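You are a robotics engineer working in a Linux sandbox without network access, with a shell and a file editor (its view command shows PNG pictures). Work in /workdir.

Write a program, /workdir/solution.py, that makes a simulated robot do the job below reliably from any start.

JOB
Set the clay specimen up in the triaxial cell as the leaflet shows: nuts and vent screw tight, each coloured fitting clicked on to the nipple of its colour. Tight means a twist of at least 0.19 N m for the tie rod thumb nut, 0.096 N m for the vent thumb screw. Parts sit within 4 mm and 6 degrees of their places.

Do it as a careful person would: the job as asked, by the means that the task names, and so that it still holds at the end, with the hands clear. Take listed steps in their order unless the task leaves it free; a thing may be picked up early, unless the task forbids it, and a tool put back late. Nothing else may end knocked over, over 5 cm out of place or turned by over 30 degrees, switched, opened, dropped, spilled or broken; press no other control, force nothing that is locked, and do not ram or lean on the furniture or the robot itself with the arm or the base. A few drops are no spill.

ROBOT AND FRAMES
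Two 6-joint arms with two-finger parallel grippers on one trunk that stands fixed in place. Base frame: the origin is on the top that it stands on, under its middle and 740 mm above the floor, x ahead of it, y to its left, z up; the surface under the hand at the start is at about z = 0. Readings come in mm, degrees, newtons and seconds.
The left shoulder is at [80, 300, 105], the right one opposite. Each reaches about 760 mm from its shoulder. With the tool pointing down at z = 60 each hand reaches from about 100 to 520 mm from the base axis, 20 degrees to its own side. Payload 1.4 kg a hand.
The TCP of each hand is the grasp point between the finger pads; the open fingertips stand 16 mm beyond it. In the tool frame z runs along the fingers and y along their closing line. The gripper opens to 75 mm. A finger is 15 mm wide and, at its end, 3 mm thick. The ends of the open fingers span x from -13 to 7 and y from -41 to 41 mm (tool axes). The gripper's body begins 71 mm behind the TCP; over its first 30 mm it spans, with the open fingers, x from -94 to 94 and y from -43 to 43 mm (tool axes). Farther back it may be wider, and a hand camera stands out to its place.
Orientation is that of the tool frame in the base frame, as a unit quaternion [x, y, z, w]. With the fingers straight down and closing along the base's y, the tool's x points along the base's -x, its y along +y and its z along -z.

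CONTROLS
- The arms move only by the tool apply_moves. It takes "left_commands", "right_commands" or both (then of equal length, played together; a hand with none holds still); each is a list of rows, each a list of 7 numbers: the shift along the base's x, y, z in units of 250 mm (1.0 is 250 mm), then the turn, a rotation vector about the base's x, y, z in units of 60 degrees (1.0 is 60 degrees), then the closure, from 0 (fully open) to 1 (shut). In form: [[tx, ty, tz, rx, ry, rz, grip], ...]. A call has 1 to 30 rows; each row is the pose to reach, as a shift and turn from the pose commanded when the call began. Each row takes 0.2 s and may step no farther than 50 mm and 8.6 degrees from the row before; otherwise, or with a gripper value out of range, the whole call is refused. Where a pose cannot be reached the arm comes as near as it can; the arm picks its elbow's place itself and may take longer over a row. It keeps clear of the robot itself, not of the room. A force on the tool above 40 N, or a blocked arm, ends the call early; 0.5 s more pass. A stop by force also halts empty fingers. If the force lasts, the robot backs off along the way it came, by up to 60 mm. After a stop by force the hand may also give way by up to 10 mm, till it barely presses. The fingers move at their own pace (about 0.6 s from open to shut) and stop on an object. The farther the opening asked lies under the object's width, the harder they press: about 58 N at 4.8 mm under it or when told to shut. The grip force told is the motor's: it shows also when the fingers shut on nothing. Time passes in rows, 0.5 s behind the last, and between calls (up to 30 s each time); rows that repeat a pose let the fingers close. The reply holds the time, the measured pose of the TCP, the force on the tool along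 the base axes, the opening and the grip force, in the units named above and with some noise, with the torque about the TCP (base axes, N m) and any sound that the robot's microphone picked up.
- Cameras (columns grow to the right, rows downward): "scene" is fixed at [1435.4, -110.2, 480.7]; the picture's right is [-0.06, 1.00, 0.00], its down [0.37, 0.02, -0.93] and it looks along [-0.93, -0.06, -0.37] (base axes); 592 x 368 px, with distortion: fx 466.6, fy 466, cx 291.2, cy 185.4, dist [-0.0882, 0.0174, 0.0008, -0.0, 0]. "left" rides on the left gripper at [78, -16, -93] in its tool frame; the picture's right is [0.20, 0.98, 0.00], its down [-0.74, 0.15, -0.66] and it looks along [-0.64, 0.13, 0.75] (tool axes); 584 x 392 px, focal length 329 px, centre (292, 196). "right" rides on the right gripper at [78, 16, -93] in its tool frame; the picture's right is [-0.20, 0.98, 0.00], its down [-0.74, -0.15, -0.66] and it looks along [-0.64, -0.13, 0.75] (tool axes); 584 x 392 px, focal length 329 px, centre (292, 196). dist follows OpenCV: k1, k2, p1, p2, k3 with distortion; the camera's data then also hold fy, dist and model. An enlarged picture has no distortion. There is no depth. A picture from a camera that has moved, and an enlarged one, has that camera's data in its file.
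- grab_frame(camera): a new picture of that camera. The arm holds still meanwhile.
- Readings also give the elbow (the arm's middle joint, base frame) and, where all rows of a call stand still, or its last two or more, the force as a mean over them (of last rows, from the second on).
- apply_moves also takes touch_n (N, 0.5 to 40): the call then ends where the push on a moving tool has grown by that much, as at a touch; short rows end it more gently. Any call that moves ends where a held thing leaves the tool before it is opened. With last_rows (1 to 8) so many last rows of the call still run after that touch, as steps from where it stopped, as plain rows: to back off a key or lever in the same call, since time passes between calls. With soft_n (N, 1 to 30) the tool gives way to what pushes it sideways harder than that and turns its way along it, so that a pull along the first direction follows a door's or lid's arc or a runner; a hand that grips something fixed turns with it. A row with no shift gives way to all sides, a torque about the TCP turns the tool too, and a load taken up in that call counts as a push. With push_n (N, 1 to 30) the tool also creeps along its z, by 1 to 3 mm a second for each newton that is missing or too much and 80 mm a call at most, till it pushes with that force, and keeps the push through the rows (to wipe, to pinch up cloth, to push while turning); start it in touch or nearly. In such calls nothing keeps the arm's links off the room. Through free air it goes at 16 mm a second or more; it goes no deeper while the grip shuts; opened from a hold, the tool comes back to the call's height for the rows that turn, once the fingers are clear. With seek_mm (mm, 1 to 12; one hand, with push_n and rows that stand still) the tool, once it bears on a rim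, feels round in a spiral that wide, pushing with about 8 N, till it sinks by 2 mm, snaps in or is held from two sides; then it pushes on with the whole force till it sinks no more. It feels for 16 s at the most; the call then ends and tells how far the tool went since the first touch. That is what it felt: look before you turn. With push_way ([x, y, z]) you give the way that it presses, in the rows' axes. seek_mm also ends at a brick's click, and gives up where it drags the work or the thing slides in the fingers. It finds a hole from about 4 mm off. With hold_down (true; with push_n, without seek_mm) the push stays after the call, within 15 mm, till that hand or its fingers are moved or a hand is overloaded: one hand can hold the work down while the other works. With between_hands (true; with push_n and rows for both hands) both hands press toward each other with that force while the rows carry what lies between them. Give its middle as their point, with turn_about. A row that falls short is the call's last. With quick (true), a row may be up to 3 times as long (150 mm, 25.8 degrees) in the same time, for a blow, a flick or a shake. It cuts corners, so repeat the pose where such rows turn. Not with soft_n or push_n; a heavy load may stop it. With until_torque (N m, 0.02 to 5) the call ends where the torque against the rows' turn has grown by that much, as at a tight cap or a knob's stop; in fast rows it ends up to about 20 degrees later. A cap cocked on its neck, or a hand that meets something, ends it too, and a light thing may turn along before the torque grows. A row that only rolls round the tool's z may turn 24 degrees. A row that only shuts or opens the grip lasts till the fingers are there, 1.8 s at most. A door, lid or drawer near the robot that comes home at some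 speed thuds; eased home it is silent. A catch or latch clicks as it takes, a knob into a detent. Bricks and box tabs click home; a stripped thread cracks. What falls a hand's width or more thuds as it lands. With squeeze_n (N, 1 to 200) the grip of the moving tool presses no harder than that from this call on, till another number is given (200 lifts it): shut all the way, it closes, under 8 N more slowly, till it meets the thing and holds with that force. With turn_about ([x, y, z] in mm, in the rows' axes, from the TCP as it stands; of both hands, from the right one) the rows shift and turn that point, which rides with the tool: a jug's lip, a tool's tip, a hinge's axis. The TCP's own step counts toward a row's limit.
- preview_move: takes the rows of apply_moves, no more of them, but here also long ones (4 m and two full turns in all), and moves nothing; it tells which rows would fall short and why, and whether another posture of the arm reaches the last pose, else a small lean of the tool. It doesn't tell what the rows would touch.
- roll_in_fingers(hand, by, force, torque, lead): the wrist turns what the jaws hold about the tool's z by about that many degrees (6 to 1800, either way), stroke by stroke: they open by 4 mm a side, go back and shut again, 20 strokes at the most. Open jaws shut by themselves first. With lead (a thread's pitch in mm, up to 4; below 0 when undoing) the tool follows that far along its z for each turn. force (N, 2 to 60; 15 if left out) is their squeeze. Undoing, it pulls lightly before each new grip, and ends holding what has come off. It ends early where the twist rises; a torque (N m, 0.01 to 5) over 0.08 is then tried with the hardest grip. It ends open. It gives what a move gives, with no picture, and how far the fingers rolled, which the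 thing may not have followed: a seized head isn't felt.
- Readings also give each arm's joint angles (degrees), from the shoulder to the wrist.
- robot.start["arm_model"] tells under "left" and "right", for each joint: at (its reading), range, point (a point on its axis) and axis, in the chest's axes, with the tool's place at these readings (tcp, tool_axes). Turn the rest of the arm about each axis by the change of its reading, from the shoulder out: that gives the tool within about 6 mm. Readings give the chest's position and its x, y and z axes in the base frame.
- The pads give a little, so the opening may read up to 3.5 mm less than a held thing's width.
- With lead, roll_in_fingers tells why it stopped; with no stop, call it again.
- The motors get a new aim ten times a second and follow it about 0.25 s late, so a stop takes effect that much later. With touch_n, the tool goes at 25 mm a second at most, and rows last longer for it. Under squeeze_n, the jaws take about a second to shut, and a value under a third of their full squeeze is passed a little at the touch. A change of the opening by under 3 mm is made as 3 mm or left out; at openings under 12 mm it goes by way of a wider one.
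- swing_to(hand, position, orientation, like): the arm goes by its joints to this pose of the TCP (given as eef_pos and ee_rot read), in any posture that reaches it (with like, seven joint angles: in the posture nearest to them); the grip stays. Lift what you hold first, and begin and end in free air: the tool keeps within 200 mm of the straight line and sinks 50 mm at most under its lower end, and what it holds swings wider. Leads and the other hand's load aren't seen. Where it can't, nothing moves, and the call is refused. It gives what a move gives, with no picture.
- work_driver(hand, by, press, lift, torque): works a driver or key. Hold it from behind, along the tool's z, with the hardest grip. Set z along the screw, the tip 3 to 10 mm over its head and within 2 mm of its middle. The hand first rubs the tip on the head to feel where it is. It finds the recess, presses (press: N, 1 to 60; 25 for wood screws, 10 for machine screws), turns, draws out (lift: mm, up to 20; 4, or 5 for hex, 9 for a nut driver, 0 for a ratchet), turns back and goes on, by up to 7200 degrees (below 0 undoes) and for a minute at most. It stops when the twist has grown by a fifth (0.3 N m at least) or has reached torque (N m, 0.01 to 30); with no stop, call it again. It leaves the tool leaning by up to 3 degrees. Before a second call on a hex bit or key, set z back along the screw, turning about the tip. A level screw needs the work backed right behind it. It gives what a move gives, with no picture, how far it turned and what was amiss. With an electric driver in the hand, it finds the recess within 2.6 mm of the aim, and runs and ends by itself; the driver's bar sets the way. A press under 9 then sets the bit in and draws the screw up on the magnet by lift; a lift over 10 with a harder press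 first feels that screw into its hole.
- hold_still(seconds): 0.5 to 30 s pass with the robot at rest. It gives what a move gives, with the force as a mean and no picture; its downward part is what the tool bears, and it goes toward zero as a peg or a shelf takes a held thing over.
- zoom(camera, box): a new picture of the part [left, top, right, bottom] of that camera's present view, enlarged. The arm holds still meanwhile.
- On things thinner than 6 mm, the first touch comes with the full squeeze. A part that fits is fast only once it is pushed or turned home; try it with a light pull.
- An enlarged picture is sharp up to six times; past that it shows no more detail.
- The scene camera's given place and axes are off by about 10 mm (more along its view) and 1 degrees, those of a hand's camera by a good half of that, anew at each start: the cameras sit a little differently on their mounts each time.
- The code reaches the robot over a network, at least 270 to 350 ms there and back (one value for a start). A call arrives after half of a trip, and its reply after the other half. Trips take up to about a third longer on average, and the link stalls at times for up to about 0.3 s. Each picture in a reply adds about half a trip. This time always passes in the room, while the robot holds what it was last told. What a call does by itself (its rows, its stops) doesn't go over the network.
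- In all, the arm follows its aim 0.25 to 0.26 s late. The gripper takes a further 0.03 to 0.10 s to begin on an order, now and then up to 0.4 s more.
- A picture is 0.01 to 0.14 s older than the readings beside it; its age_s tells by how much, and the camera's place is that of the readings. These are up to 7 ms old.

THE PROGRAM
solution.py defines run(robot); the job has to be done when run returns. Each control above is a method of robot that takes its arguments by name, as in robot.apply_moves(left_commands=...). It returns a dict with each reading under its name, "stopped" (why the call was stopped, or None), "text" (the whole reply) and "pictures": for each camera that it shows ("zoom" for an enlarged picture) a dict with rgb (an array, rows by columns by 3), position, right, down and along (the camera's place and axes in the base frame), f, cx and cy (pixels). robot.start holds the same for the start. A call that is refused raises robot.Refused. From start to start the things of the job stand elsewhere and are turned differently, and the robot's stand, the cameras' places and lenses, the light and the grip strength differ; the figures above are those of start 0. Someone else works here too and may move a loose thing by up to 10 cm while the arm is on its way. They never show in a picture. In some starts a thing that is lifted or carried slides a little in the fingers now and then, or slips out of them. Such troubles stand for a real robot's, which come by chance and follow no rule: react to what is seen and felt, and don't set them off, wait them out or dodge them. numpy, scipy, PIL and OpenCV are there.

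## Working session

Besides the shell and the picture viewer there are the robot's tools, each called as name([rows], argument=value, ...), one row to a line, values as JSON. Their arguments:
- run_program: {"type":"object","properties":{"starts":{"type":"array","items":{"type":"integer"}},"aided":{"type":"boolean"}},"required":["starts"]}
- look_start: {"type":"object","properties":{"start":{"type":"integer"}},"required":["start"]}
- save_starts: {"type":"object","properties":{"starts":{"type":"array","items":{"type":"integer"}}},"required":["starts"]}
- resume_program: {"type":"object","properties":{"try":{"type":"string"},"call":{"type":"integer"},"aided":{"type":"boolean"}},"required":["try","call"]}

Start 0 reads:
clock: 0.0
left_eef_pos: [396.0, 296.4, 116.8]
left_ee_rot: [0.001, 1.0, -0.002, -0.009]
left_ft_force: [-0.2, 0.3, 1.0]
left_ft_torque: [0.0, 0.02, -0.02]
left_gripper_width: 75.0
left_gripper_force: 0.0
left_joint angles: [0.4, 25.1, 0.0, 75.8, 80.0, 89.8, 0.4]
left_elbow: [192.0, 298.9, 343.9]
right_eef_pos: [396.2, -296.7, 122.0]
right_ee_rot: [0.001, 1.0, 0.002, -0.014]
right_ft_force: [0.9, -0.2, -0.1]
right_ft_torque: [0.01, -0.01, 0.01]
right_gripper_width: 75.0
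right_gripper_force: 0.0
right_joint angles: [0.4, 25.9, 0.0, 73.7, 82.0, 89.8, 0.4]
right_elbow: [195.0, -299.0, 342.9]
chest position: [0.1, 0.1, 105.0]
chest axes: [[1.0, 0.0, 0.0], [0.0, 1.0, 0.0], [0.0, 0.0, 1.0]]
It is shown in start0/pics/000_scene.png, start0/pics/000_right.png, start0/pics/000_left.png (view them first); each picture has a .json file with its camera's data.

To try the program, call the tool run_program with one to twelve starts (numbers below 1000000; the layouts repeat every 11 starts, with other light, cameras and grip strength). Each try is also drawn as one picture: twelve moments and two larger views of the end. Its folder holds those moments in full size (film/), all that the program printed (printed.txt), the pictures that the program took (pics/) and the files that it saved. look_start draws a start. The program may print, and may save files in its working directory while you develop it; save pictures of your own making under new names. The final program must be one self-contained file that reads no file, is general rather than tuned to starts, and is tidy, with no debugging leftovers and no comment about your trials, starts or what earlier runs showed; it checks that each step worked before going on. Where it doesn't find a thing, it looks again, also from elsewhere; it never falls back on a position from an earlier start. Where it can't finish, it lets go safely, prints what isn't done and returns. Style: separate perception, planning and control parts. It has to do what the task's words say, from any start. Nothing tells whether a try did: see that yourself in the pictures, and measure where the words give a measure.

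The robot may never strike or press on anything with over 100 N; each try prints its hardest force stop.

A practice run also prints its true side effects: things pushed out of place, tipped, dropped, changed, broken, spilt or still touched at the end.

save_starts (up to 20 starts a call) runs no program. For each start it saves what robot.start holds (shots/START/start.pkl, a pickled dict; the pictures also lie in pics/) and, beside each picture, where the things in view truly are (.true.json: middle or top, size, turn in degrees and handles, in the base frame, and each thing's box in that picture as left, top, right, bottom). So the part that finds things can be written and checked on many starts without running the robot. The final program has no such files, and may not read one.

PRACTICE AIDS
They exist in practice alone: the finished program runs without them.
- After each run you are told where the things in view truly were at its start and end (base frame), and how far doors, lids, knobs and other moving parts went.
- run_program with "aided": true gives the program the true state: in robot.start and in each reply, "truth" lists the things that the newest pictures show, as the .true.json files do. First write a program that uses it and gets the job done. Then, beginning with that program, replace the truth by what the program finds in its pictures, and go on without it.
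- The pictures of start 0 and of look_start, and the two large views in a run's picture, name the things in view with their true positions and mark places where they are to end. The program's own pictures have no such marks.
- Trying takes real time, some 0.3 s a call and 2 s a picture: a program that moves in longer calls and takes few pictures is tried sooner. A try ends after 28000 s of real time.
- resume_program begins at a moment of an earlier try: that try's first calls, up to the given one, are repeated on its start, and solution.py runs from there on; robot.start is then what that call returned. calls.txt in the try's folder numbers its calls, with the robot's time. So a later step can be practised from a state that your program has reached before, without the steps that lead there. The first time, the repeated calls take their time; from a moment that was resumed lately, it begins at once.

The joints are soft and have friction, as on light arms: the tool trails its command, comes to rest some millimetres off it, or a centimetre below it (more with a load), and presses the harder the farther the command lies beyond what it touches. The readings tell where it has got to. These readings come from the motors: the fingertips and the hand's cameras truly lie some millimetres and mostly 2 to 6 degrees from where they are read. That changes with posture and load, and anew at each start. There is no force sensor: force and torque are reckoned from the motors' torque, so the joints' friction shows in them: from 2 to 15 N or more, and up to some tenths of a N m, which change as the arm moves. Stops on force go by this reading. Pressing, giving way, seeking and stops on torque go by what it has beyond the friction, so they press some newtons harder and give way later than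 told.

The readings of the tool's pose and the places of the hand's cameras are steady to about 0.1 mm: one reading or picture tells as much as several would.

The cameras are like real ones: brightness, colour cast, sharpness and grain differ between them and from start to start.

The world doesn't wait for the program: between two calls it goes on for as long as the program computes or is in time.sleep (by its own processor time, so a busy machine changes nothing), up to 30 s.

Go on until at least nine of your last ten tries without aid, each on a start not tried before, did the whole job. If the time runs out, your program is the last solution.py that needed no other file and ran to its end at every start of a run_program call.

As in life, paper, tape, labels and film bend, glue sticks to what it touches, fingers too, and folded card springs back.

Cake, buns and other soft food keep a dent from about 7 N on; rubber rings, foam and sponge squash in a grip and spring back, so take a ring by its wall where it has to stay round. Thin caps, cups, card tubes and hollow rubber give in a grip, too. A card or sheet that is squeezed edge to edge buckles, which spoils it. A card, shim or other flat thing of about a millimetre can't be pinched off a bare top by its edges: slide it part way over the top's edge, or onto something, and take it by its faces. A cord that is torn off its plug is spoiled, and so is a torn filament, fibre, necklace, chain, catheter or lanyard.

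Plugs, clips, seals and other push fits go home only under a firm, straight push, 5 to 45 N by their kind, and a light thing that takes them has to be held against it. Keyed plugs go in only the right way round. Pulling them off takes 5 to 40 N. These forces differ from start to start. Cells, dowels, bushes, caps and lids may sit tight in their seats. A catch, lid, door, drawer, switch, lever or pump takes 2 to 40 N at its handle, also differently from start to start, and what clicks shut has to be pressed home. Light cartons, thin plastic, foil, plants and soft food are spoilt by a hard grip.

```bash
cd /workdir; ls -laR . | head -50; cat start0/pics/*.json; nproc; free -g; python3 -c "import sys, cv2, scipy, numpy; print(sys.version, cv2.__version__, scipy.__version__, numpy.__version__)"
```

```text
.:
total 16
drwxr-xr-x  4 agent agent 4096 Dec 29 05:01 .
drwxr-xr-x 22 root  root  4096 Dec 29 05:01 ..
drwxr-xr-x  2 agent agent 4096 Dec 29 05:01 pics
drwxr-xr-x  3 agent agent 4096 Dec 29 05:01 start0

./pics:
total 8
drwxr-xr-x 2 agent agent 4096 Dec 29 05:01 .
drwxr-xr-x 4 agent agent 4096 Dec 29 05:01 ..

./start0:
total 12
drwxr-xr-x 3 agent agent 4096 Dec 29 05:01 .
drwxr-xr-x 4 agent agent 4096 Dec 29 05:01 ..
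drwxr-xr-x 2 agent agent 4096 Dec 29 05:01 pics

./start0/pics:
total 832
drwxr-xr-x 2 agent agent   4096 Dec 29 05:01 .
drwxr-xr-x 3 agent agent   4096 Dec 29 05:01 ..
-rw-r--r-- 1 agent agent    195 Jan  1  1970 000_left.json
-rw-r--r-- 1 agent agent 219615 Jan  1  1970 000_left.png
-rw-r--r-- 1 agent agent    196 Jan  1  1970 000_right.json
-rw-r--r-- 1 agent agent 286825 Jan  1  1970 000_right.png
-rw-r--r-- 1 agent agent    272 Jan  1  1970 000_scene.json
-rw-r--r-- 1 agent agent 317979 Jan  1  1970 000_scene.png
{"position": [320.0, 281.4, 211.7], "right": [-0.2022, 0.9793, -0.0014], "down": [0.7498, 0.1558, 0.6431], "along": [0.6301, 0.129, -0.7658], "f": 329.0, "cx": 292.0, "cy": 196.0, "age_s": 0.041}{"position": [321.9, -279.5, 217.8], "right": [0.204, 0.979, -0.0035], "down": [0.7563, -0.1553, 0.6355], "along": [0.6216, -0.1323, -0.7721], "f": 329.0, "cx": 292.0, "cy": 196.0, "age_s": 0.038}{"position": [1435.4, -110.2, 480.7], "right": [-0.0643, 0.9979, 0.0], "down": [0.3656, 0.0236, -0.9305], "along": [-0.9286, -0.0599, -0.3663], "f": 466.6, "cx": 291.2, "cy": 185.4, "fy": 466.0, "dist": [-0.0882, 0.0174, 0.0008, -0.0, 0], "model": "radial", "age_s": 0.07}2
               total        used        free      shared  buff/cache   available
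Mem:               3           0           3           0           0           3
Swap:              0           0           0
3.13.15 (main, Aug  5 2026, 12:25:43) [GCC 15.3.0] 4.12.0 1.16.1 2.3.5
```

View /workdir/start0/pics/000_scene.png

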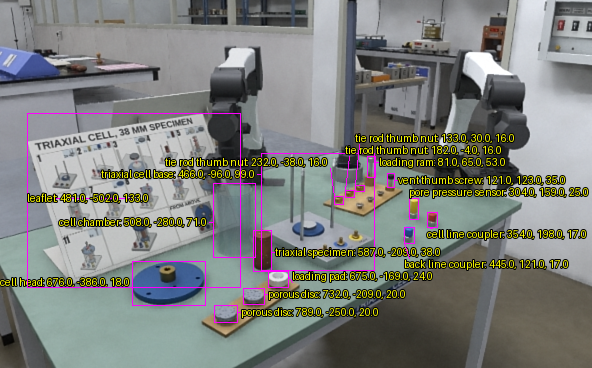

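View /workdir/start0/pics/000_right.png

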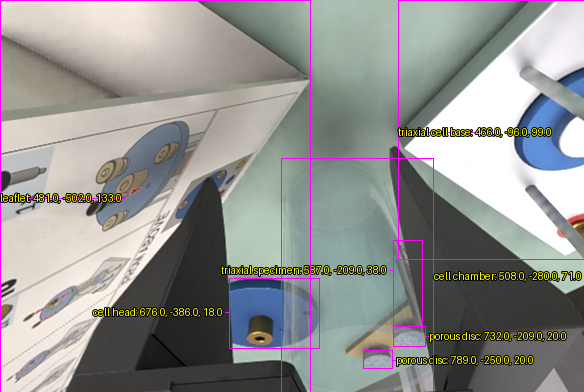

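View /workdir/start0/pics/000_left.png

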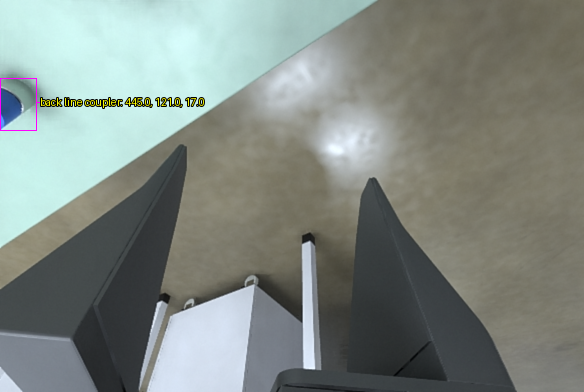

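save_starts(starts=[0,1,2,3,4,5,6,7,8,9,10])

```text
shots/0: start.pkl, pics/000_scene.true.json, pics/000_right.true.json, pics/000_left.true.json
shots/1: start.pkl, pics/000_scene.true.json, pics/000_right.true.json, pics/000_left.true.json
shots/2: start.pkl, pics/000_scene.true.json, pics/000_right.true.json, pics/000_left.true.json
shots/3: start.pkl, pics/000_scene.true.json, pics/000_right.true.json, pics/000_left.true.json
shots/4: start.pkl, pics/000_scene.true.json, pics/000_right.true.json, pics/000_left.true.json
shots/5: start.pkl, pics/000_scene.true.json, pics/000_right.true.json, pics/000_left.true.json
shots/6: start.pkl, pics/000_scene.true.json, pics/000_right.true.json, pics/000_left.true.json
shots/7: start.pkl, pics/000_scene.true.json, pics/000_right.true.json, pics/000_left.true.json
shots/8: start.pkl, pics/000_scene.true.json, pics/000_right.true.json, pics/000_left.true.json
shots/9: start.pkl, pics/000_scene.true.json, pics/000_right.true.json, pics/000_left.true.json
shots/10: start.pkl, pics/000_scene.true.json, pics/000_right.true.json, pics/000_left.true.json
```

```bash
cd /workdir; ls -R shots | head -40; cat shots/0/pics/*scene.true.json 2>/dev/null || find shots/0 -type f
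```

```text
shots:
0
1
10
2
3
4
5
6
7
8
9

shots/0:
pics
start.pkl

shots/0/pics:
000_left.json
000_left.png
000_left.true.json
000_right.json
000_right.png
000_right.true.json
000_scene.json
000_scene.png
000_scene.true.json

shots/1:
pics
start.pkl

shots/1/pics:
000_left.json
000_left.png
000_left.true.json
000_right.json
000_right.png
000_right.true.json
000_scene.json
{"time_s": 0.0, "things": [{"name": "triaxial cell base", "centre": [466.0, -96.0, 99.0], "size": [160.0, 215.0, 198.0], "yaw": 136.0, "tilt": 0, "foot_top_z": [0.0, 198.0], "box": [261, 153, 374, 270]}, {"name": "porous disc", "centre": [789.0, -250.0, 20.0], "size": [38.0, 38.0, 8.0], "yaw": 145.0, "tilt": 0, "foot_top_z": [16.0, 24.0], "box": [214, 305, 237, 322]}, {"name": "porous disc", "centre": [732.0, -209.0, 20.0], "size": [38.0, 38.0, 8.0], "yaw": 145.0, "tilt": 0, "foot_top_z": [16.0, 24.0], "box": [243, 288, 264, 304]}, {"name": "triaxial specimen", "centre": [587.0, -209.0, 38.0], "size": [38.0, 38.0, 76.0], "yaw": 117.0, "tilt": 0, "foot_top_z": [0.0, 76.0], "box": [253, 230, 271, 271]}, {"name": "loading pad", "centre": [675.0, -169.0, 24.0], "size": [38.0, 38.0, 16.0], "yaw": 145.0, "tilt": 0, "foot_top_z": [16.0, 32.0], "box": [268, 271, 288, 287]}, {"name": "cell chamber", "centre": [508.0, -280.0, 71.0], "size": [90.0, 90.0, 142.0], "yaw": 135.0, "tilt": 0, "foot_top_z": [0.0, 142.0], "box": [213, 183, 255, 257]}, {"name": "cell head", "centre": [676.0, -386.0, 18.0], "size": [140.0, 140.0, 35.0], "yaw": 129.0, "tilt": 0, "foot_top_z": [0.0, 35.0], "box": [132, 261, 205, 305]}, {"name": "loading ram", "centre": [81.0, 65.0, 53.0], "size": [22.0, 22.0, 90.0], "yaw": 146.0, "tilt": 0, "foot_top_z": [8.0, 98.0], "box": [367, 156, 375, 177]}, {"name": "tie rod thumb nut", "centre": [232.0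, -38.0, 16.0], "size": [27.0, 27.0, 16.0], "yaw": 146.0, "tilt": 0, "foot_top_z": [8.0, 24.0], "box": [334, 196, 343, 204]}, {"name": "tie rod thumb nut", "centre": [182.0, -4.0, 16.0], "size": [27.0, 27.0, 16.0], "yaw": 146.0, "tilt": 0, "foot_top_z": [8.0, 24.0], "box": [345, 190, 354, 197]}, {"name": "tie rod thumb nut", "centre": [133.0, 30.0, 16.0], "size": [27.0, 27.0, 16.0], "yaw": 146.0, "tilt": 0, "foot_top_z": [8.0, 24.0], "box": [355, 185, 364, 191]}, {"name": "vent thumb screw", "centre": [121.0, 123.0, 35.0], "size": [20.0, 20.0, 45.0], "yaw": 146.0, "tilt": 0, "foot_top_z": [12.0, 57.0], "box": [387, 173, 394, 187]}, {"name": "cell line coupler", "centre": [354.0, 198.0, 17.0], "size": [21.0, 21.0, 34.0], "yaw": 131.0, "tilt": 0, "foot_top_z": [0.0, 34.0], "box": [427, 212, 437, 227]}, {"name": "back line coupler", "centre": [445.0, 121.0, 17.0], "size": [21.0, 21.0, 34.0], "yaw": 154.0, "tilt": 0, "foot_top_z": [0.0, 34.0], "box": [404, 227, 414, 243]}, {"name": "pore pressure sensor", "centre": [304.0, 159.0, 25.0], "size": [21.0, 21.0, 50.0], "yaw": 124.0, "tilt": 0, "foot_top_z": [0.0, 50.0], "box": [409, 198, 418, 219]}, {"name": "leaflet", "centre": [481.0, -502.0, 133.0], "size": [420.0, 193.0, 265.0], "yaw": 136.0, "tilt": 0, "foot_top_z": [0.0, 265.0], "box": [27, 113, 240, 287]}]}
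```

```bash
cd /workdir; mkdir -p dev v; cat > dev/show.py <<'E'
import pickle, json, numpy as np, cv2
for s in range(11):
    t=json.load(open(f'shots/{s}/pics/000_scene.true.json'))
    print('--',s)
    for th in t['things']:
        print('  ',th['name'],th['centre'],th['yaw'], {k:v for k,v in th.items() if k not in ('name','centre','yaw','size','box','tilt','foot_top_z')})
ims=[cv2.imread(f'shots/{s}/pics/000_scene.png') for s in range(11)]
ims.append(ims[0]*0)
cv2.imwrite('v/all1.png',np.vstack([np.hstack(ims[i*3:i*3+3]) for i in range(2)]))
cv2.imwrite('v/all2.png',np.vstack([np.hstack(ims[i*3:i*3+3]) for i in range(2,4)]))
d=pickle.load(open('shots/0/start.pkl','rb'))
for k,v in d.items():
    if k!='pictures': print(k,v)
E
python3 dev/show.py
```

```text
-- 0
   triaxial cell base [466.0, -96.0, 99.0] 136.0 {}
   porous disc [789.0, -250.0, 20.0] 145.0 {}
   porous disc [732.0, -209.0, 20.0] 145.0 {}
   triaxial specimen [587.0, -209.0, 38.0] 117.0 {}
   loading pad [675.0, -169.0, 24.0] 145.0 {}
   cell chamber [508.0, -280.0, 71.0] 135.0 {}
   cell head [676.0, -386.0, 18.0] 129.0 {}
   loading ram [81.0, 65.0, 53.0] 146.0 {}
   tie rod thumb nut [232.0, -38.0, 16.0] 146.0 {}
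   tie rod thumb nut [182.0, -4.0, 16.0] 146.0 {}
   tie rod thumb nut [133.0, 30.0, 16.0] 146.0 {}
   vent thumb screw [121.0, 123.0, 35.0] 146.0 {}
   cell line coupler [354.0, 198.0, 17.0] 131.0 {}
   back line coupler [445.0, 121.0, 17.0] 154.0 {}
   pore pressure sensor [304.0, 159.0, 25.0] 124.0 {}
   leaflet [481.0, -502.0, 133.0] 136.0 {}
-- 1
   triaxial cell base [415.0, -95.0, 99.0] 145.0 {}
   porous disc [787.0, -209.0, 20.0] 143.0 {}
   porous disc [731.0, -167.0, 20.0] 143.0 {}
   triaxial specimen [572.0, -151.0, 38.0] 125.0 {}
   loading pad [674.0, -125.0, 24.0] 143.0 {}
   cell chamber [501.0, -281.0, 71.0] 145.0 {}
   cell head [666.0, -387.0, 18.0] 167.0 {}
   tie rod washer [304.0, 45.0, 19.0] 153.0 {}
   loading ram [110.0, 66.0, 53.0] 153.0 {}
   tie rod thumb nut [272.0, -17.0, 16.0] 153.0 {}
   tie rod thumb nut [219.0, 10.0, 16.0] 153.0 {}
   tie rod thumb nut [165.0, 38.0, 16.0] 153.0 {}
   vent thumb screw [142.0, 128.0, 35.0] 153.0 {}
   cell line coupler [318.0, 226.0, 17.0] 124.0 {}
   back line coupler [432.0, 111.0, 17.0] 152.0 {}
   pore pressure sensor [330.0, 132.0, 25.0] 168.0 {}
-- 2
   triaxial cell base [426.0, -92.0, 99.0] 124.0 {}
   porous disc [779.0, -273.0, 20.0] 120.0 {}
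   porous disc [744.0, -212.0, 20.0] 120.0 {}
   triaxial specimen [645.0, -62.0, 38.0] 151.0 {}
   loading pad [708.0, -152.0, 24.0] 120.0 {}
   cell chamber [547.0, -238.0, 71.0] 146.0 {}
   cell head [644.0, -351.0, 18.0] 137.0 {}
   loading ram [128.0, 158.0, 53.0] 122.0 {}
   tie rod thumb nut [225.0, 4.0, 16.0] 122.0 {}
   tie rod thumb nut [193.0, 54.0, 16.0] 122.0 {}
   tie rod thumb nut [161.0, 105.0, 16.0] 122.0 {}
   vent thumb screw [187.0, 195.0, 35.0] 122.0 {}
   cell line coupler [343.0, 177.0, 17.0] 109.0 {}
   back line coupler [444.0, 130.0, 17.0] 118.0 {}
   pore pressure sensor [444.0, 197.0, 25.0] 135.0 {}
   leaflet [446.0, -515.0, 133.0] 129.0 {}
-- 3
   triaxial cell base [413.0, -122.0, 99.0] 147.0 {}
   porous disc [773.0, -315.0, 20.0] 117.0 {}
   porous disc [741.0, -253.0, 20.0] 117.0 {}
   triaxial specimen [631.0, -25.0, 38.0] 157.0 {}
   loading pad [710.0, -190.0, 24.0] 117.0 {}
   cell chamber [556.0, -274.0, 71.0] 143.0 {}
   cell head [644.0, -413.0, 18.0] 136.0 {}
   tie rod washer [306.0, 62.0, 19.0] 145.0 {}
   loading ram [117.0, 111.0, 53.0] 145.0 {}
   tie rod thumb nut [265.0, 5.0, 16.0] 145.0 {}
   tie rod thumb nut [216.0, 40.0, 16.0] 145.0 {}
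   tie rod thumb nut [167.0, 75.0, 16.0] 145.0 {}
   vent thumb screw [158.0, 168.0, 35.0] 145.0 {}
   cell line coupler [350.0, 212.0, 17.0] 169.0 {}
   back line coupler [455.0, 73.0, 17.0] 161.0 {}
   pore pressure sensor [423.0, 163.0, 25.0] 158.0 {}
-- 4
   triaxial cell base [431.0, -95.0, 99.0] 152.0 {}
   porous disc [746.0, -243.0, 20.0] 140.0 {}
   porous disc [692.0, -198.0, 20.0] 140.0 {}
   triaxial specimen [602.0, -16.0, 38.0] 128.0 {}
   loading pad [639.0, -153.0, 24.0] 140.0 {}
   cell chamber [578.0, -234.0, 71.0] 144.0 {}
   cell head [640.0, -374.0, 18.0] 136.0 {}
   tie rod washer [296.0, 60.0, 19.0] 162.0 {}
   loading ram [101.0, 49.0, 53.0] 162.0 {}
   tie rod thumb nut [274.0, -7.0, 16.0] 162.0 {}
   tie rod thumb nut [217.0, 11.0, 16.0] 162.0 {}
   tie rod thumb nut [160.0, 30.0, 16.0] 162.0 {}
   vent thumb screw [123.0, 116.0, 35.0] 162.0 {}
   cell line coupler [336.0, 165.0, 17.0] 133.0 {}
   back line coupler [461.0, 92.0, 17.0] 145.0 {}
   pore pressure sensor [421.0, 190.0, 25.0] 106.0 {}
-- 5
   triaxial cell base [421.0, -128.0, 99.0] 131.0 {}
   porous disc [762.0, -256.0, 20.0] 133.0 {}
   porous disc [714.0, -205.0, 20.0] 133.0 {}
   triaxial specimen [589.0, 15.0, 38.0] 127.0 {}
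   loading pad [667.0, -154.0, 24.0] 133.0 {}
   cell chamber [569.0, -240.0, 71.0] 134.0 {}
   cell head [663.0, -366.0, 18.0] 135.0 {}
   tie rod washer [317.0, 29.0, 19.0] 144.0 {}
   tie rod washer [268.0, 65.0, 19.0] 144.0 {}
   tie rod washer [220.0, 100.0, 19.0] 144.0 {}
   loading ram [128.0, 81.0, 53.0] 144.0 {}
   tie rod thumb nut [275.0, -27.0, 16.0] 144.0 {}
   tie rod thumb nut [227.0, 8.0, 16.0] 144.0 {}
   tie rod thumb nut [178.0, 44.0, 16.0] 144.0 {}
   vent thumb screw [170.0, 137.0, 35.0] 144.0 {}
   cell line coupler [444.0, 171.0, 17.0] 120.0 {}
-- 6
   triaxial cell base [417.0, -126.0, 99.0] 128.0 {}
   porous disc [762.0, -222.0, 20.0] 134.0 {}
   porous disc [713.0, -172.0, 20.0] 134.0 {}
   triaxial specimen [569.0, -25.0, 38.0] 160.0 {}
   loading pad [664.0, -122.0, 24.0] 134.0 {}
   cell chamber [470.0, -301.0, 71.0] 131.0 {}
   cell head [667.0, -357.0, 18.0] 128.0 {}
   tie rod washer [275.0, -2.0, 19.0] 143.0 {}
   tie rod washer [227.0, 34.0, 19.0] 143.0 {}
   loading ram [87.0, 52.0, 53.0] 143.0 {}
   tie rod thumb nut [233.0, -58.0, 16.0] 143.0 {}
   tie rod thumb nut [185.0, -22.0, 16.0] 143.0 {}
   tie rod thumb nut [137.0, 14.0, 16.0] 143.0 {}
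   vent thumb screw [129.0, 108.0, 35.0] 143.0 {}
   cell line coupler [273.0, 183.0, 17.0] 134.0 {}
   back line coupler [400.0, 112.0, 17.0] 136.0 {}
-- 7
   triaxial cell base [396.0, -94.0, 99.0] 130.0 {}
   porous disc [800.0, -287.0, 20.0] 144.0 {}
   porous disc [743.0, -246.0, 20.0] 144.0 {}
   triaxial specimen [616.0, -8.0, 38.0] 105.0 {}
   loading pad [687.0, -205.0, 24.0] 144.0 {}
   cell chamber [530.0, -196.0, 71.0] 130.0 {}
   cell head [659.0, -379.0, 18.0] 158.0 {}
   tie rod washer [303.0, 90.0, 19.0] 143.0 {}
   tie rod washer [255.0, 127.0, 19.0] 143.0 {}
   loading ram [116.0, 144.0, 53.0] 143.0 {}
   tie rod thumb nut [261.0, 35.0, 16.0] 143.0 {}
   tie rod thumb nut [213.0, 71.0, 16.0] 143.0 {}
   tie rod thumb nut [165.0, 107.0, 16.0] 143.0 {}
   vent thumb screw [158.0, 200.0, 35.0] 143.0 {}
   cell line coupler [378.0, 212.0, 17.0] 168.0 {}
   back line coupler [458.0, 135.0, 17.0] 129.0 {}
-- 8
   triaxial cell base [474.0, -62.0, 99.0] 146.0 {}
   porous disc [753.0, -283.0, 20.0] 108.0 {}
   porous disc [732.0, -216.0, 20.0] 108.0 {}
   triaxial specimen [621.0, -118.0, 38.0] 127.0 {}
   loading pad [710.0, -150.0, 24.0] 108.0 {}
   cell chamber [551.0, -231.0, 71.0] 127.0 {}
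   cell head [614.0, -384.0, 18.0] 127.0 {}
   tie rod washer [277.0, 39.0, 19.0] 121.0 {}
   loading ram [124.0, 159.0, 53.0] 121.0 {}
   tie rod thumb nut [217.0, 3.0, 16.0] 121.0 {}
   tie rod thumb nut [186.0, 54.0, 16.0] 121.0 {}
   tie rod thumb nut [155.0, 106.0, 16.0] 121.0 {}
   vent thumb screw [184.0, 195.0, 35.0] 121.0 {}
   cell line coupler [431.0, 169.0, 17.0] 155.0 {}
   back line coupler [408.0, 122.0, 17.0] 147.0 {}
   pore pressure sensor [345.0, 168.0, 25.0] 110.0 {}
-- 9
   triaxial cell base [413.0, -98.0, 99.0] 143.0 {}
   porous disc [802.0, -278.0, 20.0] 129.0 {}
   porous disc [758.0, -223.0, 20.0] 129.0 {}
   triaxial specimen [641.0, -69.0, 38.0] 147.0 {}
   loading pad [714.0, -169.0, 24.0] 129.0 {}
   cell chamber [509.0, -277.0, 71.0] 97.0 {}
   cell head [656.0, -381.0, 18.0] 139.0 {}
   tie rod washer [286.0, 21.0, 19.0] 116.0 {}
   tie rod washer [259.0, 74.0, 19.0] 116.0 {}
   loading ram [142.0, 152.0, 53.0] 116.0 {}
   tie rod thumb nut [224.0, -11.0, 16.0] 116.0 {}
   tie rod thumb nut [197.0, 43.0, 16.0] 116.0 {}
   tie rod thumb nut [170.0, 97.0, 16.0] 116.0 {}
   vent thumb screw [205.0, 183.0, 35.0] 116.0 {}
   cell line coupler [342.0, 178.0, 17.0] 156.0 {}
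   back line coupler [411.0, 121.0, 17.0] 103.0 {}
-- 10
   triaxial cell base [409.0, -94.0, 99.0] 145.0 {}
   porous disc [815.0, -264.0, 20.0] 128.0 {}
   porous disc [772.0, -209.0, 20.0] 128.0 {}
   triaxial specimen [648.0, -73.0, 38.0] 166.0 {}
   loading pad [729.0, -154.0, 24.0] 128.0 {}
   cell chamber [545.0, -268.0, 71.0] 119.0 {}
   cell head [668.0, -375.0, 18.0] 141.0 {}
   loading ram [123.0, 129.0, 53.0] 121.0 {}
   tie rod thumb nut [217.0, -26.0, 16.0] 121.0 {}
   tie rod thumb nut [186.0, 25.0, 16.0] 121.0 {}
   tie rod thumb nut [155.0, 76.0, 16.0] 121.0 {}
   vent thumb screw [183.0, 166.0, 35.0] 121.0 {}
   cell line coupler [400.0, 222.0, 17.0] 120.0 {}
   back line coupler [493.0, 89.0, 17.0] 119.0 {}
   pore pressure sensor [453.0, 174.0, 25.0] 161.0 {}
   leaflet [466.0, -519.0, 133.0] 124.0 {}
stopped None
text clock: 0.0
left_eef_pos: [396.0, 296.4, 116.8]
left_ee_rot: [0.001, 1.0, -0.002, -0.009]
left_ft_force: [-0.2, 0.3, 1.0]
left_ft_torque: [0.0, 0.02, -0.02]
left_gripper_width: 75.0
left_gripper_force: 0.0
left_joint angles: [0.4, 25.1, 0.0, 75.8, 80.0, 89.8, 0.4]
left_elbow: [192.0, 298.9, 343.9]
right_eef_pos: [396.2, -296.7, 122.0]
right_ee_rot: [0.001, 1.0, 0.002, -0.014]
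right_ft_force: [0.9, -0.2, -0.1]
right_ft_torque: [0.01, -0.01, 0.01]
right_gripper_width: 75.0
right_gripper_force: 0.0
right_joint angles: [0.4, 25.9, 0.0, 73.7, 82.0, 89.8, 0.4]
right_elbow: [195.0, -299.0, 342.9]
chest position: [0.1, 0.1, 105.0]
chest axes: [[1.0, 0.0, 0.0], [0.0, 1.0, 0.0], [0.0, 0.0, 1.0]]
clock 0.0
left_eef_pos [396.0, 296.4, 116.8]
left_ee_rot [0.001, 1.0, -0.002, -0.009]
left_ft_force [-0.2, 0.3, 1.0]
left_ft_torque [0.0, 0.02, -0.02]
left_gripper_width 75.0
left_gripper_force 0.0
left_joint angles [0.4, 25.1, 0.0, 75.8, 80.0, 89.8, 0.4]
left_elbow [192.0, 298.9, 343.9]
right_eef_pos [396.2, -296.7, 122.0]
right_ee_rot [0.001, 1.0, 0.002, -0.014]
right_ft_force [0.9, -0.2, -0.1]
right_ft_torque [0.01, -0.01, 0.01]
right_gripper_width 75.0
right_gripper_force 0.0
right_joint angles [0.4, 25.9, 0.0, 73.7, 82.0, 89.8, 0.4]
right_elbow [195.0, -299.0, 342.9]
chest position [0.1, 0.1, 105.0]
chest axes [[1.0, 0.0, 0.0], [0.0, 1.0, 0.0], [0.0, 0.0, 1.0]]
arm_model {'left': {'at': [0.44, 25.13, 0.0, 75.84, 79.99, 89.79, 0.38], 'range': [[-148.0, 173.0], [-88.0, 118.0], [0.0, 0.0], [2.0, 175.0], [-88.0, 88.0], [2.0, 178.0], [-118.0, 118.0]], 'point': [[60.0, 300.0, -40.9], [80.0, 299.8, 0.0], [80.0, 299.8, 0.0], [192.1, 299.0, 239.0], [444.0, 297.1, 251.3], [482.3, 296.8, 176.7], [442.2, 297.0, 142.1]], 'axis': [[0.0, 0.0, -1.0], [0.0076, 1.0, 0.0], [0.0, 0.0, 0.0], [0.0076, 1.0, 0.0], [0.0076, 1.0, 0.0], [0.9998, -0.0076, -0.0167], [0.0168, 0.0035, 0.9999]], 'slides': [False, False, False, False, False, False, False], 'tcp': [396.0, 296.6, 11.8], 'tool_axes': [[-0.9999, 0.0011, 0.0168], [0.001, 1.0, -0.0035], [-0.0168, -0.0035, -0.9999]]}, 'right': {'at': [0.38, 25.87, 0.0, 73.71, 81.98, 89.79, 0.44], 'range': [[-148.0, 173.0], [-88.0, 118.0], [0.0,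 0.0], [2.0, 175.0], [-88.0, 88.0], [2.0, 178.0], [-118.0, 118.0]], 'point': [[60.0, -300.0, -40.9], [80.0, -299.8, 0.0], [80.0, -299.8, 0.0], [195.2, -299.1, 237.6], [446.8, -297.4, 256.0], [484.2, -297.2, 180.9], [443.8, -297.3, 146.7]], 'axis': [[0.0, 0.0, 1.0], [-0.0066, 1.0, 0.0], [0.0, 0.0, 0.0], [-0.0066, 1.0, 0.0], [-0.0066, 1.0, 0.0], [-0.9996, -0.0066, 0.0271], [-0.0271, 0.0035, -0.9996]], 'slides': [False, False, False, False, False, False, False], 'tcp': [396.3, -296.8, 17.0], 'tool_axes': [[-0.9996, 0.0011, 0.0272], [0.0012, 1.0, 0.0035], [-0.0271, 0.0035, -0.9996]]}}
```

View /workdir/v/all1.png

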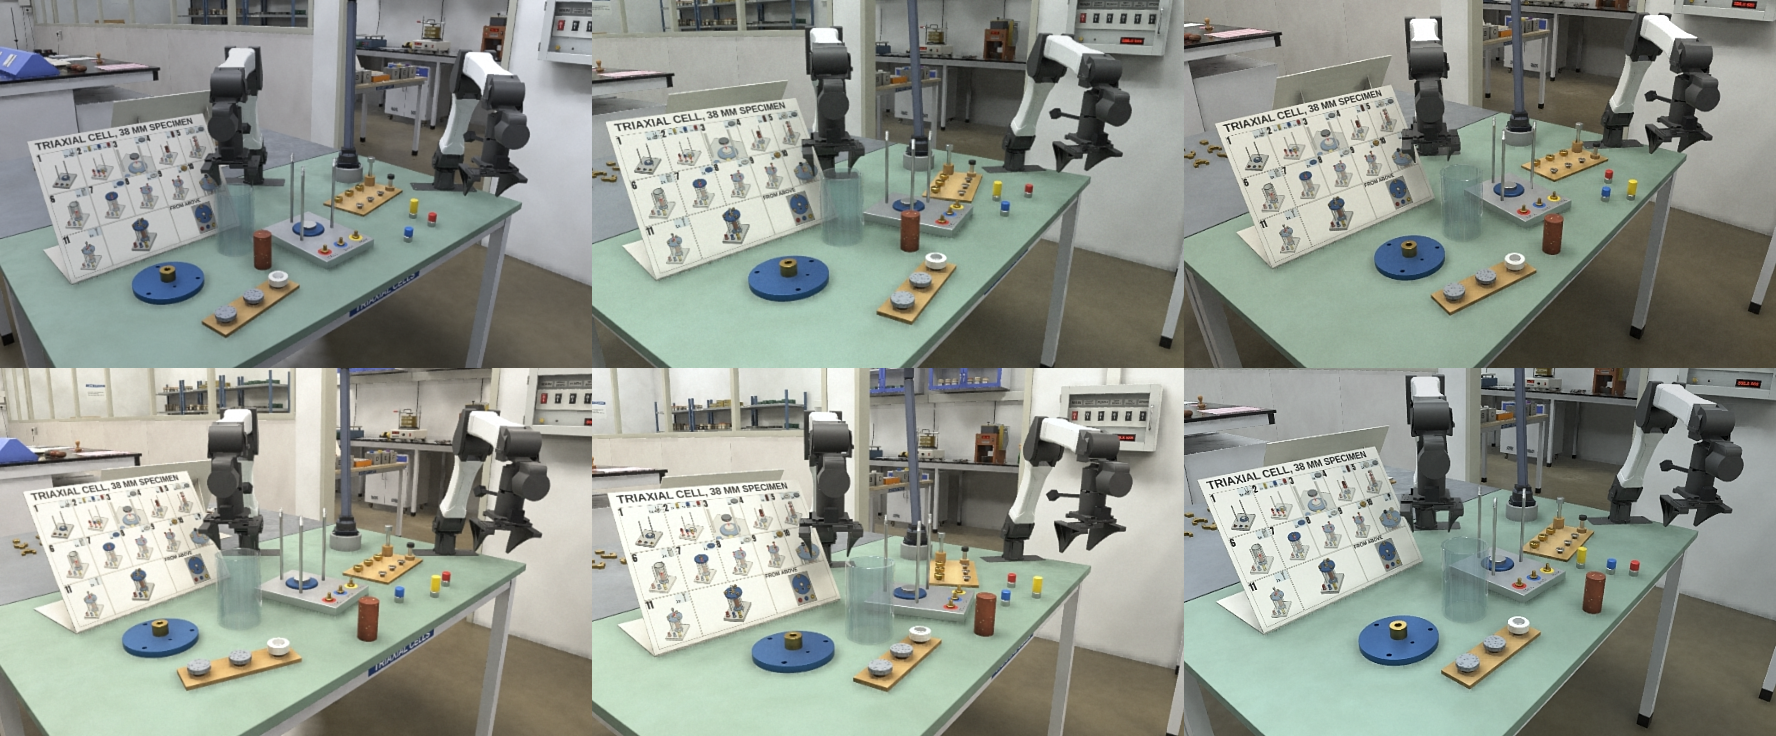

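View /workdir/v/all2.png

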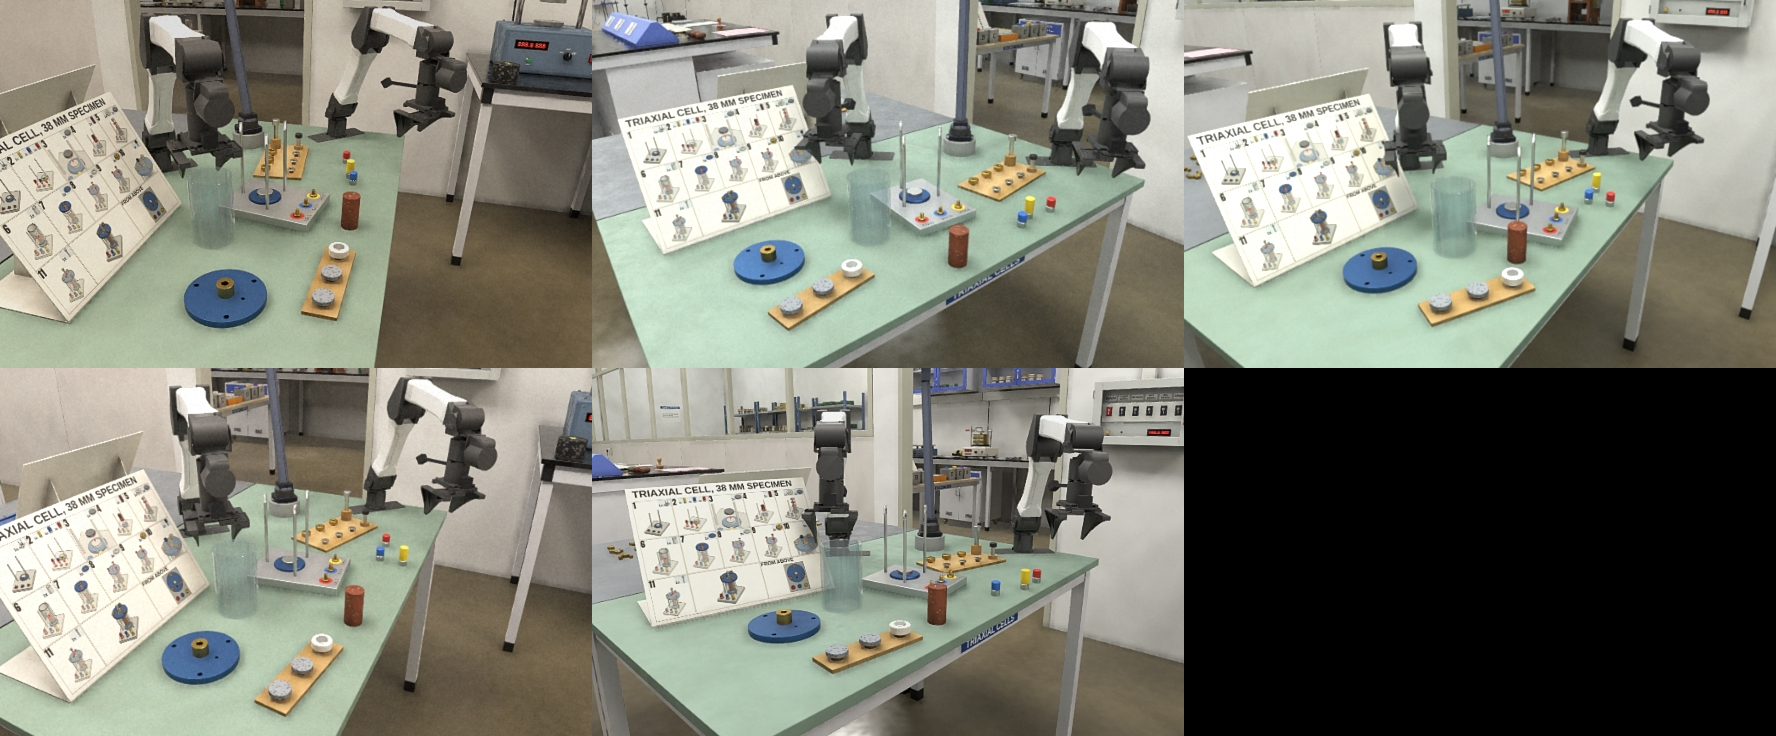

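```bash
cd /workdir; cat > solution.py <<'E'
import cv2, numpy as np
def run(robot):
    def z(name, box):
        r = robot.zoom(camera='scene', box=box)
        p = r['pictures']['zoom']
        print(name, p['rgb'].shape, {k:v for k,v in p.items() if k!='rgb'}, r['clock'] if 'clock' in r else None)
        cv2.imwrite(name+'.png', p['rgb'][:,:,::-1])
        return r
    r=z('leaf',[20,100,250,260])
    print(r['text'])
    i=0
    for y in (120,160,200):
        for x in (30,95,160):
            z(f'l{i}',[x,y,x+90,y+56]); i+=1
    z('base',[260,140,400,240])
    z('base2',[275,190,375,250])
    z('tray',[320,160,420,220])
    z('cpl',[370,180,470,240])
    z('head',[145,230,245,290])
    z('discs',[215,240,345,320])
E
```

```text
(no output)
```

run_program(starts=[10])

```text
start 10: the program ran to its end; ended at 9 s after 16 calls; force stops 0; side effects: none; picture: runs/002_start10/film.png
truly, at the start (base frame, mm): triaxial cell base middle [409.0, -94.0, 99.0], turned 145.0 degrees; porous disc middle [815.0, -264.0, 20.0], turned 128.0 degrees; porous disc middle [772.0, -209.0, 20.0], turned 128.0 degrees; triaxial specimen middle [648.0, -73.0, 38.0], turned 166.0 degrees; loading pad middle [729.0, -154.0, 24.0], turned 128.0 degrees; cell chamber middle [545.0, -268.0, 71.0], turned 119.0 degrees; cell head middle [668.0, -375.0, 18.0], turned 141.0 degrees; loading ram middle [123.0, 129.0, 53.0], turned 121.0 degrees; tie rod thumb nut middle [217.0, -26.0, 16.0], turned 121.0 degrees; tie rod thumb nut middle [186.0, 25.0, 16.0], turned 121.0 degrees; tie rod thumb nut middle [155.0, 76.0, 16.0], turned 121.0 degrees; vent thumb screw middle [183.0, 166.0, 35.0], turned 121.0 degrees; cell line coupler middle [400.0, 222.0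, 17.0], turned 120.0 degrees; back line coupler middle [493.0, 89.0, 17.0], turned 119.0 degrees; pore pressure sensor middle [453.0, 174.0, 25.0], turned 161.0 degrees; leaflet middle [466.0, -519.0, 133.0], turned 124.0 degrees
truly, at the end (base frame, mm): triaxial cell base middle [409.0, -94.0, 99.0], turned 145.0 degrees; porous disc middle [815.0, -264.0, 20.0], turned 128.0 degrees; porous disc middle [772.0, -209.0, 20.0], turned 128.0 degrees; triaxial specimen middle [648.0, -73.0, 38.0], turned 166.0 degrees; loading pad middle [729.0, -154.0, 24.0], turned 128.0 degrees; cell chamber middle [545.0, -268.0, 71.0], turned 119.0 degrees; cell head middle [668.0, -375.0, 18.0], turned 141.0 degrees; loading ram middle [123.0, 129.0, 53.0], turned 121.0 degrees; tie rod thumb nut middle [217.0, -26.0, 16.0], turned 121.0 degrees; tie rod thumb nut middle [186.0, 25.0, 16.0], turned 121.0 degrees; tie rod thumb nut middle [155.0, 76.0, 16.0], turned 121.0 degrees; vent thumb screw middle [183.0, 166.0, 35.0], turned 121.0 degrees; cell line coupler middle [400.0, 222.0, 17.0], turned 120.0 degrees; back line coupler middle [493.0, 89.0, 17.0], turned 119.0 degrees; pore pressure sensor middle [453.0, 174.0, 25.0], turned 161.0 degrees; leaflet middle [466.0, -519.0, 133.0], turned 124.0 degrees
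61.3]), 'right': array([0.0166, 0.9999, 0.    ]), 'down': array([ 0.2324, -0.0039, -0.9726]), 'along': array([-0.9725,  0.0161, -0.2324]), 'f': 3036.9, 'cx': 860.1, 'cy': 169.6, 'age_s': 0.062} None
l6 (373, 592, 3) {'position': array([1504.6, -218.8,  361.3]), 'right': array([0.0166, 0.9999, 0.    ]), 'down': array([ 0.2324, -0.0039, -0.9726]), 'along': array([-0.9725,  0.0161, -0.2324]), 'f': 2886.2, 'cx': 1663.7, 'cy': -83.8, 'age_s': 0.105} None
l7 (373, 592, 3) {'position': array([1504.6, -218.8,  361.3]), 'right': array([0.0166, 0.9999, 0.    ]), 'down': array([ 0.2324, -0.0039, -0.9726]), 'along': array([-0.9725,  0.0161, -0.2324]), 'f': 2972.0, 'cx': 1271.4, 'cy': -89.1, 'age_s': 0.114} None
l8 (373, 592, 3) {'position': array([1504.6, -218.8,  361.3]), 'right': array([0.0166, 0.9999, 0.    ]), 'down': array([ 0.2324, -0.0039, -0.9726]), 'along': array([-0.9725,  0.0161, -0.2324]), 'f': 3031.2, 'cx': 859.6, 'cy': -92.4, 'age_s': 0.093} None
base (373, 592, 3) {'position': array([1504.6, -218.8,  361.3]), 'right': array([0.0166, 0.9999, 0.    ]), 'down': array([ 0.2324, -0.0039, -0.9726]), 'along': array([-0.9725,  0.0161, -0.2324]), 'f': 1729.0, 'cx': 151.0, 'cy': 169.5, 'age_s': 0.083} None
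base2 (373, 592, 3) {'position': array([1504.6, -218.8,  361.3]), 'right': array([0.0166, 0.9999, 0.    ]), 'down': array([ 0.2324, -0.0039, -0.9726]), 'along': array([-0.9725,  0.0161, -0.2324]), 'f': 2752.1, 'cx': 95.7, 'cy': -18.5, 'age_s': 0.089} None
tray (373, 592, 3) {'position': array([1504.6, -218.8,  361.3]), 'right': array([0.0166, 0.9999, 0.    ]), 'down': array([ 0.2324, -0.0039, -0.9726]), 'along': array([-0.9725,  0.0161, -0.2324]), 'f': 2737.9, 'cx': -169.4, 'cy': 159.4, 'age_s': 0.088} None
cpl (373, 592, 3) {'position': array([1504.6, -218.8,  361.3]), 'right': array([0.0166, 0.9999, 0.    ]), 'down': array([ 0.2324, -0.0039, -0.9726]), 'along': array([-0.9725,  0.0161, -0.2324]), 'f': 2700.9, 'cx': -457.6, 'cy': 42.3, 'age_s': 0.114} None
head (373, 592, 3) {'position': array([1504.6, -218.8,  361.3]), 'right': array([0.0166, 0.9999, 0.    ]), 'down': array([ 0.2324, -0.0039, -0.9726]), 'along': array([-0.9725,  0.0161, -0.2324]), 'f': 2714.7, 'cx': 861.3, 'cy': -251.9, 'age_s': 0.1} None
discs (373, 592, 3) {'position': array([1504.6, -218.8,  361.3]), 'right': array([0.0166, 0.9999, 0.    ]), 'down': array([ 0.2324, -0.0039, -0.9726]), 'along': array([-0.9725,  0.0161, -0.2324]), 'f': 2106.7, 'cx': 347.0, 'cy': -244.1, 'age_s': 0.106} None
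```

```bash
cd /workdir; ls runs runs/002_start10 runs/002_start10/*/; head -c 1500 runs/002_start10/printed.txt; cat runs/002_start10/calls.txt; cd runs/002_start10; python3 -c "
import cv2,numpy as np,glob
f=lambda n: cv2.imread(glob.glob('**/'+n+'.png',recursive=True)[0])
cv2.imwrite('/workdir/v/a.png',np.vstack([np.hstack([f('l%d'%(3*i+j)) for j in range(3)]) for i in range(3)]))
cv2.imwrite('/workdir/v/b.png',np.vstack([np.hstack([f(n) for n in r]) for r in (('base','base2','tray'),('cpl','head','discs'))]))
"
```

```text
runs:
002_start10

runs/002_start10:
base.png
base2.png
calls.txt
cpl.png
discs.png
film
film.png
head.png
l0.png
l1.png
l2.png
l3.png
l4.png
l5.png
l6.png
l7.png
l8.png
leaf.png
pics
printed.txt
solution.py
tray.png

runs/002_start10/film/:
00_0s.png
01_0s.png
02_0s.png
03_5s.png
04_5s.png
05_5s.png
06_5s.png
07_5s.png
08_5s.png
09_9s.png
10_9s.png
11_9s.png

runs/002_start10/pics/:
000_left.json
000_left.png
000_right.json
000_right.png
000_scene.json
000_scene.png
001_zoom.json
001_zoom.png
002_zoom.json
002_zoom.png
003_zoom.json
003_zoom.png
004_zoom.json
004_zoom.png
005_zoom.json
005_zoom.png
006_zoom.json
006_zoom.png
007_zoom.json
007_zoom.png
008_zoom.json
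008_zoom.png
009_zoom.json
009_zoom.png
010_zoom.json
010_zoom.png
012_zoom.json
012_zoom.png
013_zoom.json
013_zoom.png
014_zoom.json
014_zoom.png
015_zoom.json
015_zoom.png
016_zoom.json
016_zoom.png
017_zoom.json
017_zoom.png
leaf (373, 592, 3) {'position': array([1504.6, -218.8,  361.3]), 'right': array([0.0166, 0.9999, 0.    ]), 'down': array([ 0.2324, -0.0039, -0.9726]), 'along': array([-0.9725,  0.0161, -0.2324]), 'f': 1052.2, 'cx': 658.5, 'cy': 199.5, 'age_s': 0.11} None
2.26 times; it has an f, cx and cy of its own
l0 (373, 592, 3) {'position': array([1504.6, -218.8,  361.3]), 'right': array([0.0166, 0.9999, 0.    ]), 'down': array([ 0.2324, -0.0039, -0.9726]), 'along': array([-0.9725,  0.0161, -0.2324]), 'f': 2883.6, 'cx': 1662.7, 'cy': 425.2, 'age_s': 0.116} None
l1 (373, 592, 3) {'position': array([1504.6, -218.8,  361.3]), 'right': array([0.0166, 0.9999, 0.    ]), 'down': array([ 0.2324, -0.0039, -0.9726]), 'along': array([-0.9725,  0.0161, -0.2324]), 'f': 2969.2, 'cx': 1270.8, 'cy': 429.2, 'age_s': 0.065} None
l2 (373, 592, 3) {'position': array([1504.6, -218.8,  361.3]), 'right': array([0.0166, 0.9999, 0.    ]), 'down': array([ 0.2324, -0.0039, -0.9726]), 'along': array([-0.9725,  0.0161, -0.2324]), 'f': 3028.3, 'cx': 859.3, 'cy': 431.5, 'age_s': 0.064} None
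l3 (373, 592, 3) {'position': array([1504.6, -218.8,  361.3]), 'right': array([0.0166, 0.9999, 0.    ]), 'down': array([ 0.2324, -0.0039, -0.9726]), 'along': array([-0.9725,  0.0161, -0.2324]), 'f': 2896.6, 'cx': 1667.6, 'cy': 170.7, 'age_s': 0.117} None
l4 (373, 592, 3) {'position': array([1504.6, -218.8,  361.3]), 'right': array([0.0166, 0.9999, 0.    ]), 'down': array([ 0.2324, -0.0039, -0.9726]), 'along': array([-0.9725,  0.0161 0.2 s zoom
2 0.8 s zoom
3 1.3 s zoom
4 1.9 s zoom
5 2.5 s zoom
6 3.0 s zoom
7 3.5 s zoom
8 4.0 s zoom
9 4.7 s zoom
10 5.2 s zoom
11 5.8 s zoom
12 6.4 s zoom
13 7.0 s zoom
14 7.5 s zoom
15 8.0 s zoom
16 8.6 s zoom
```

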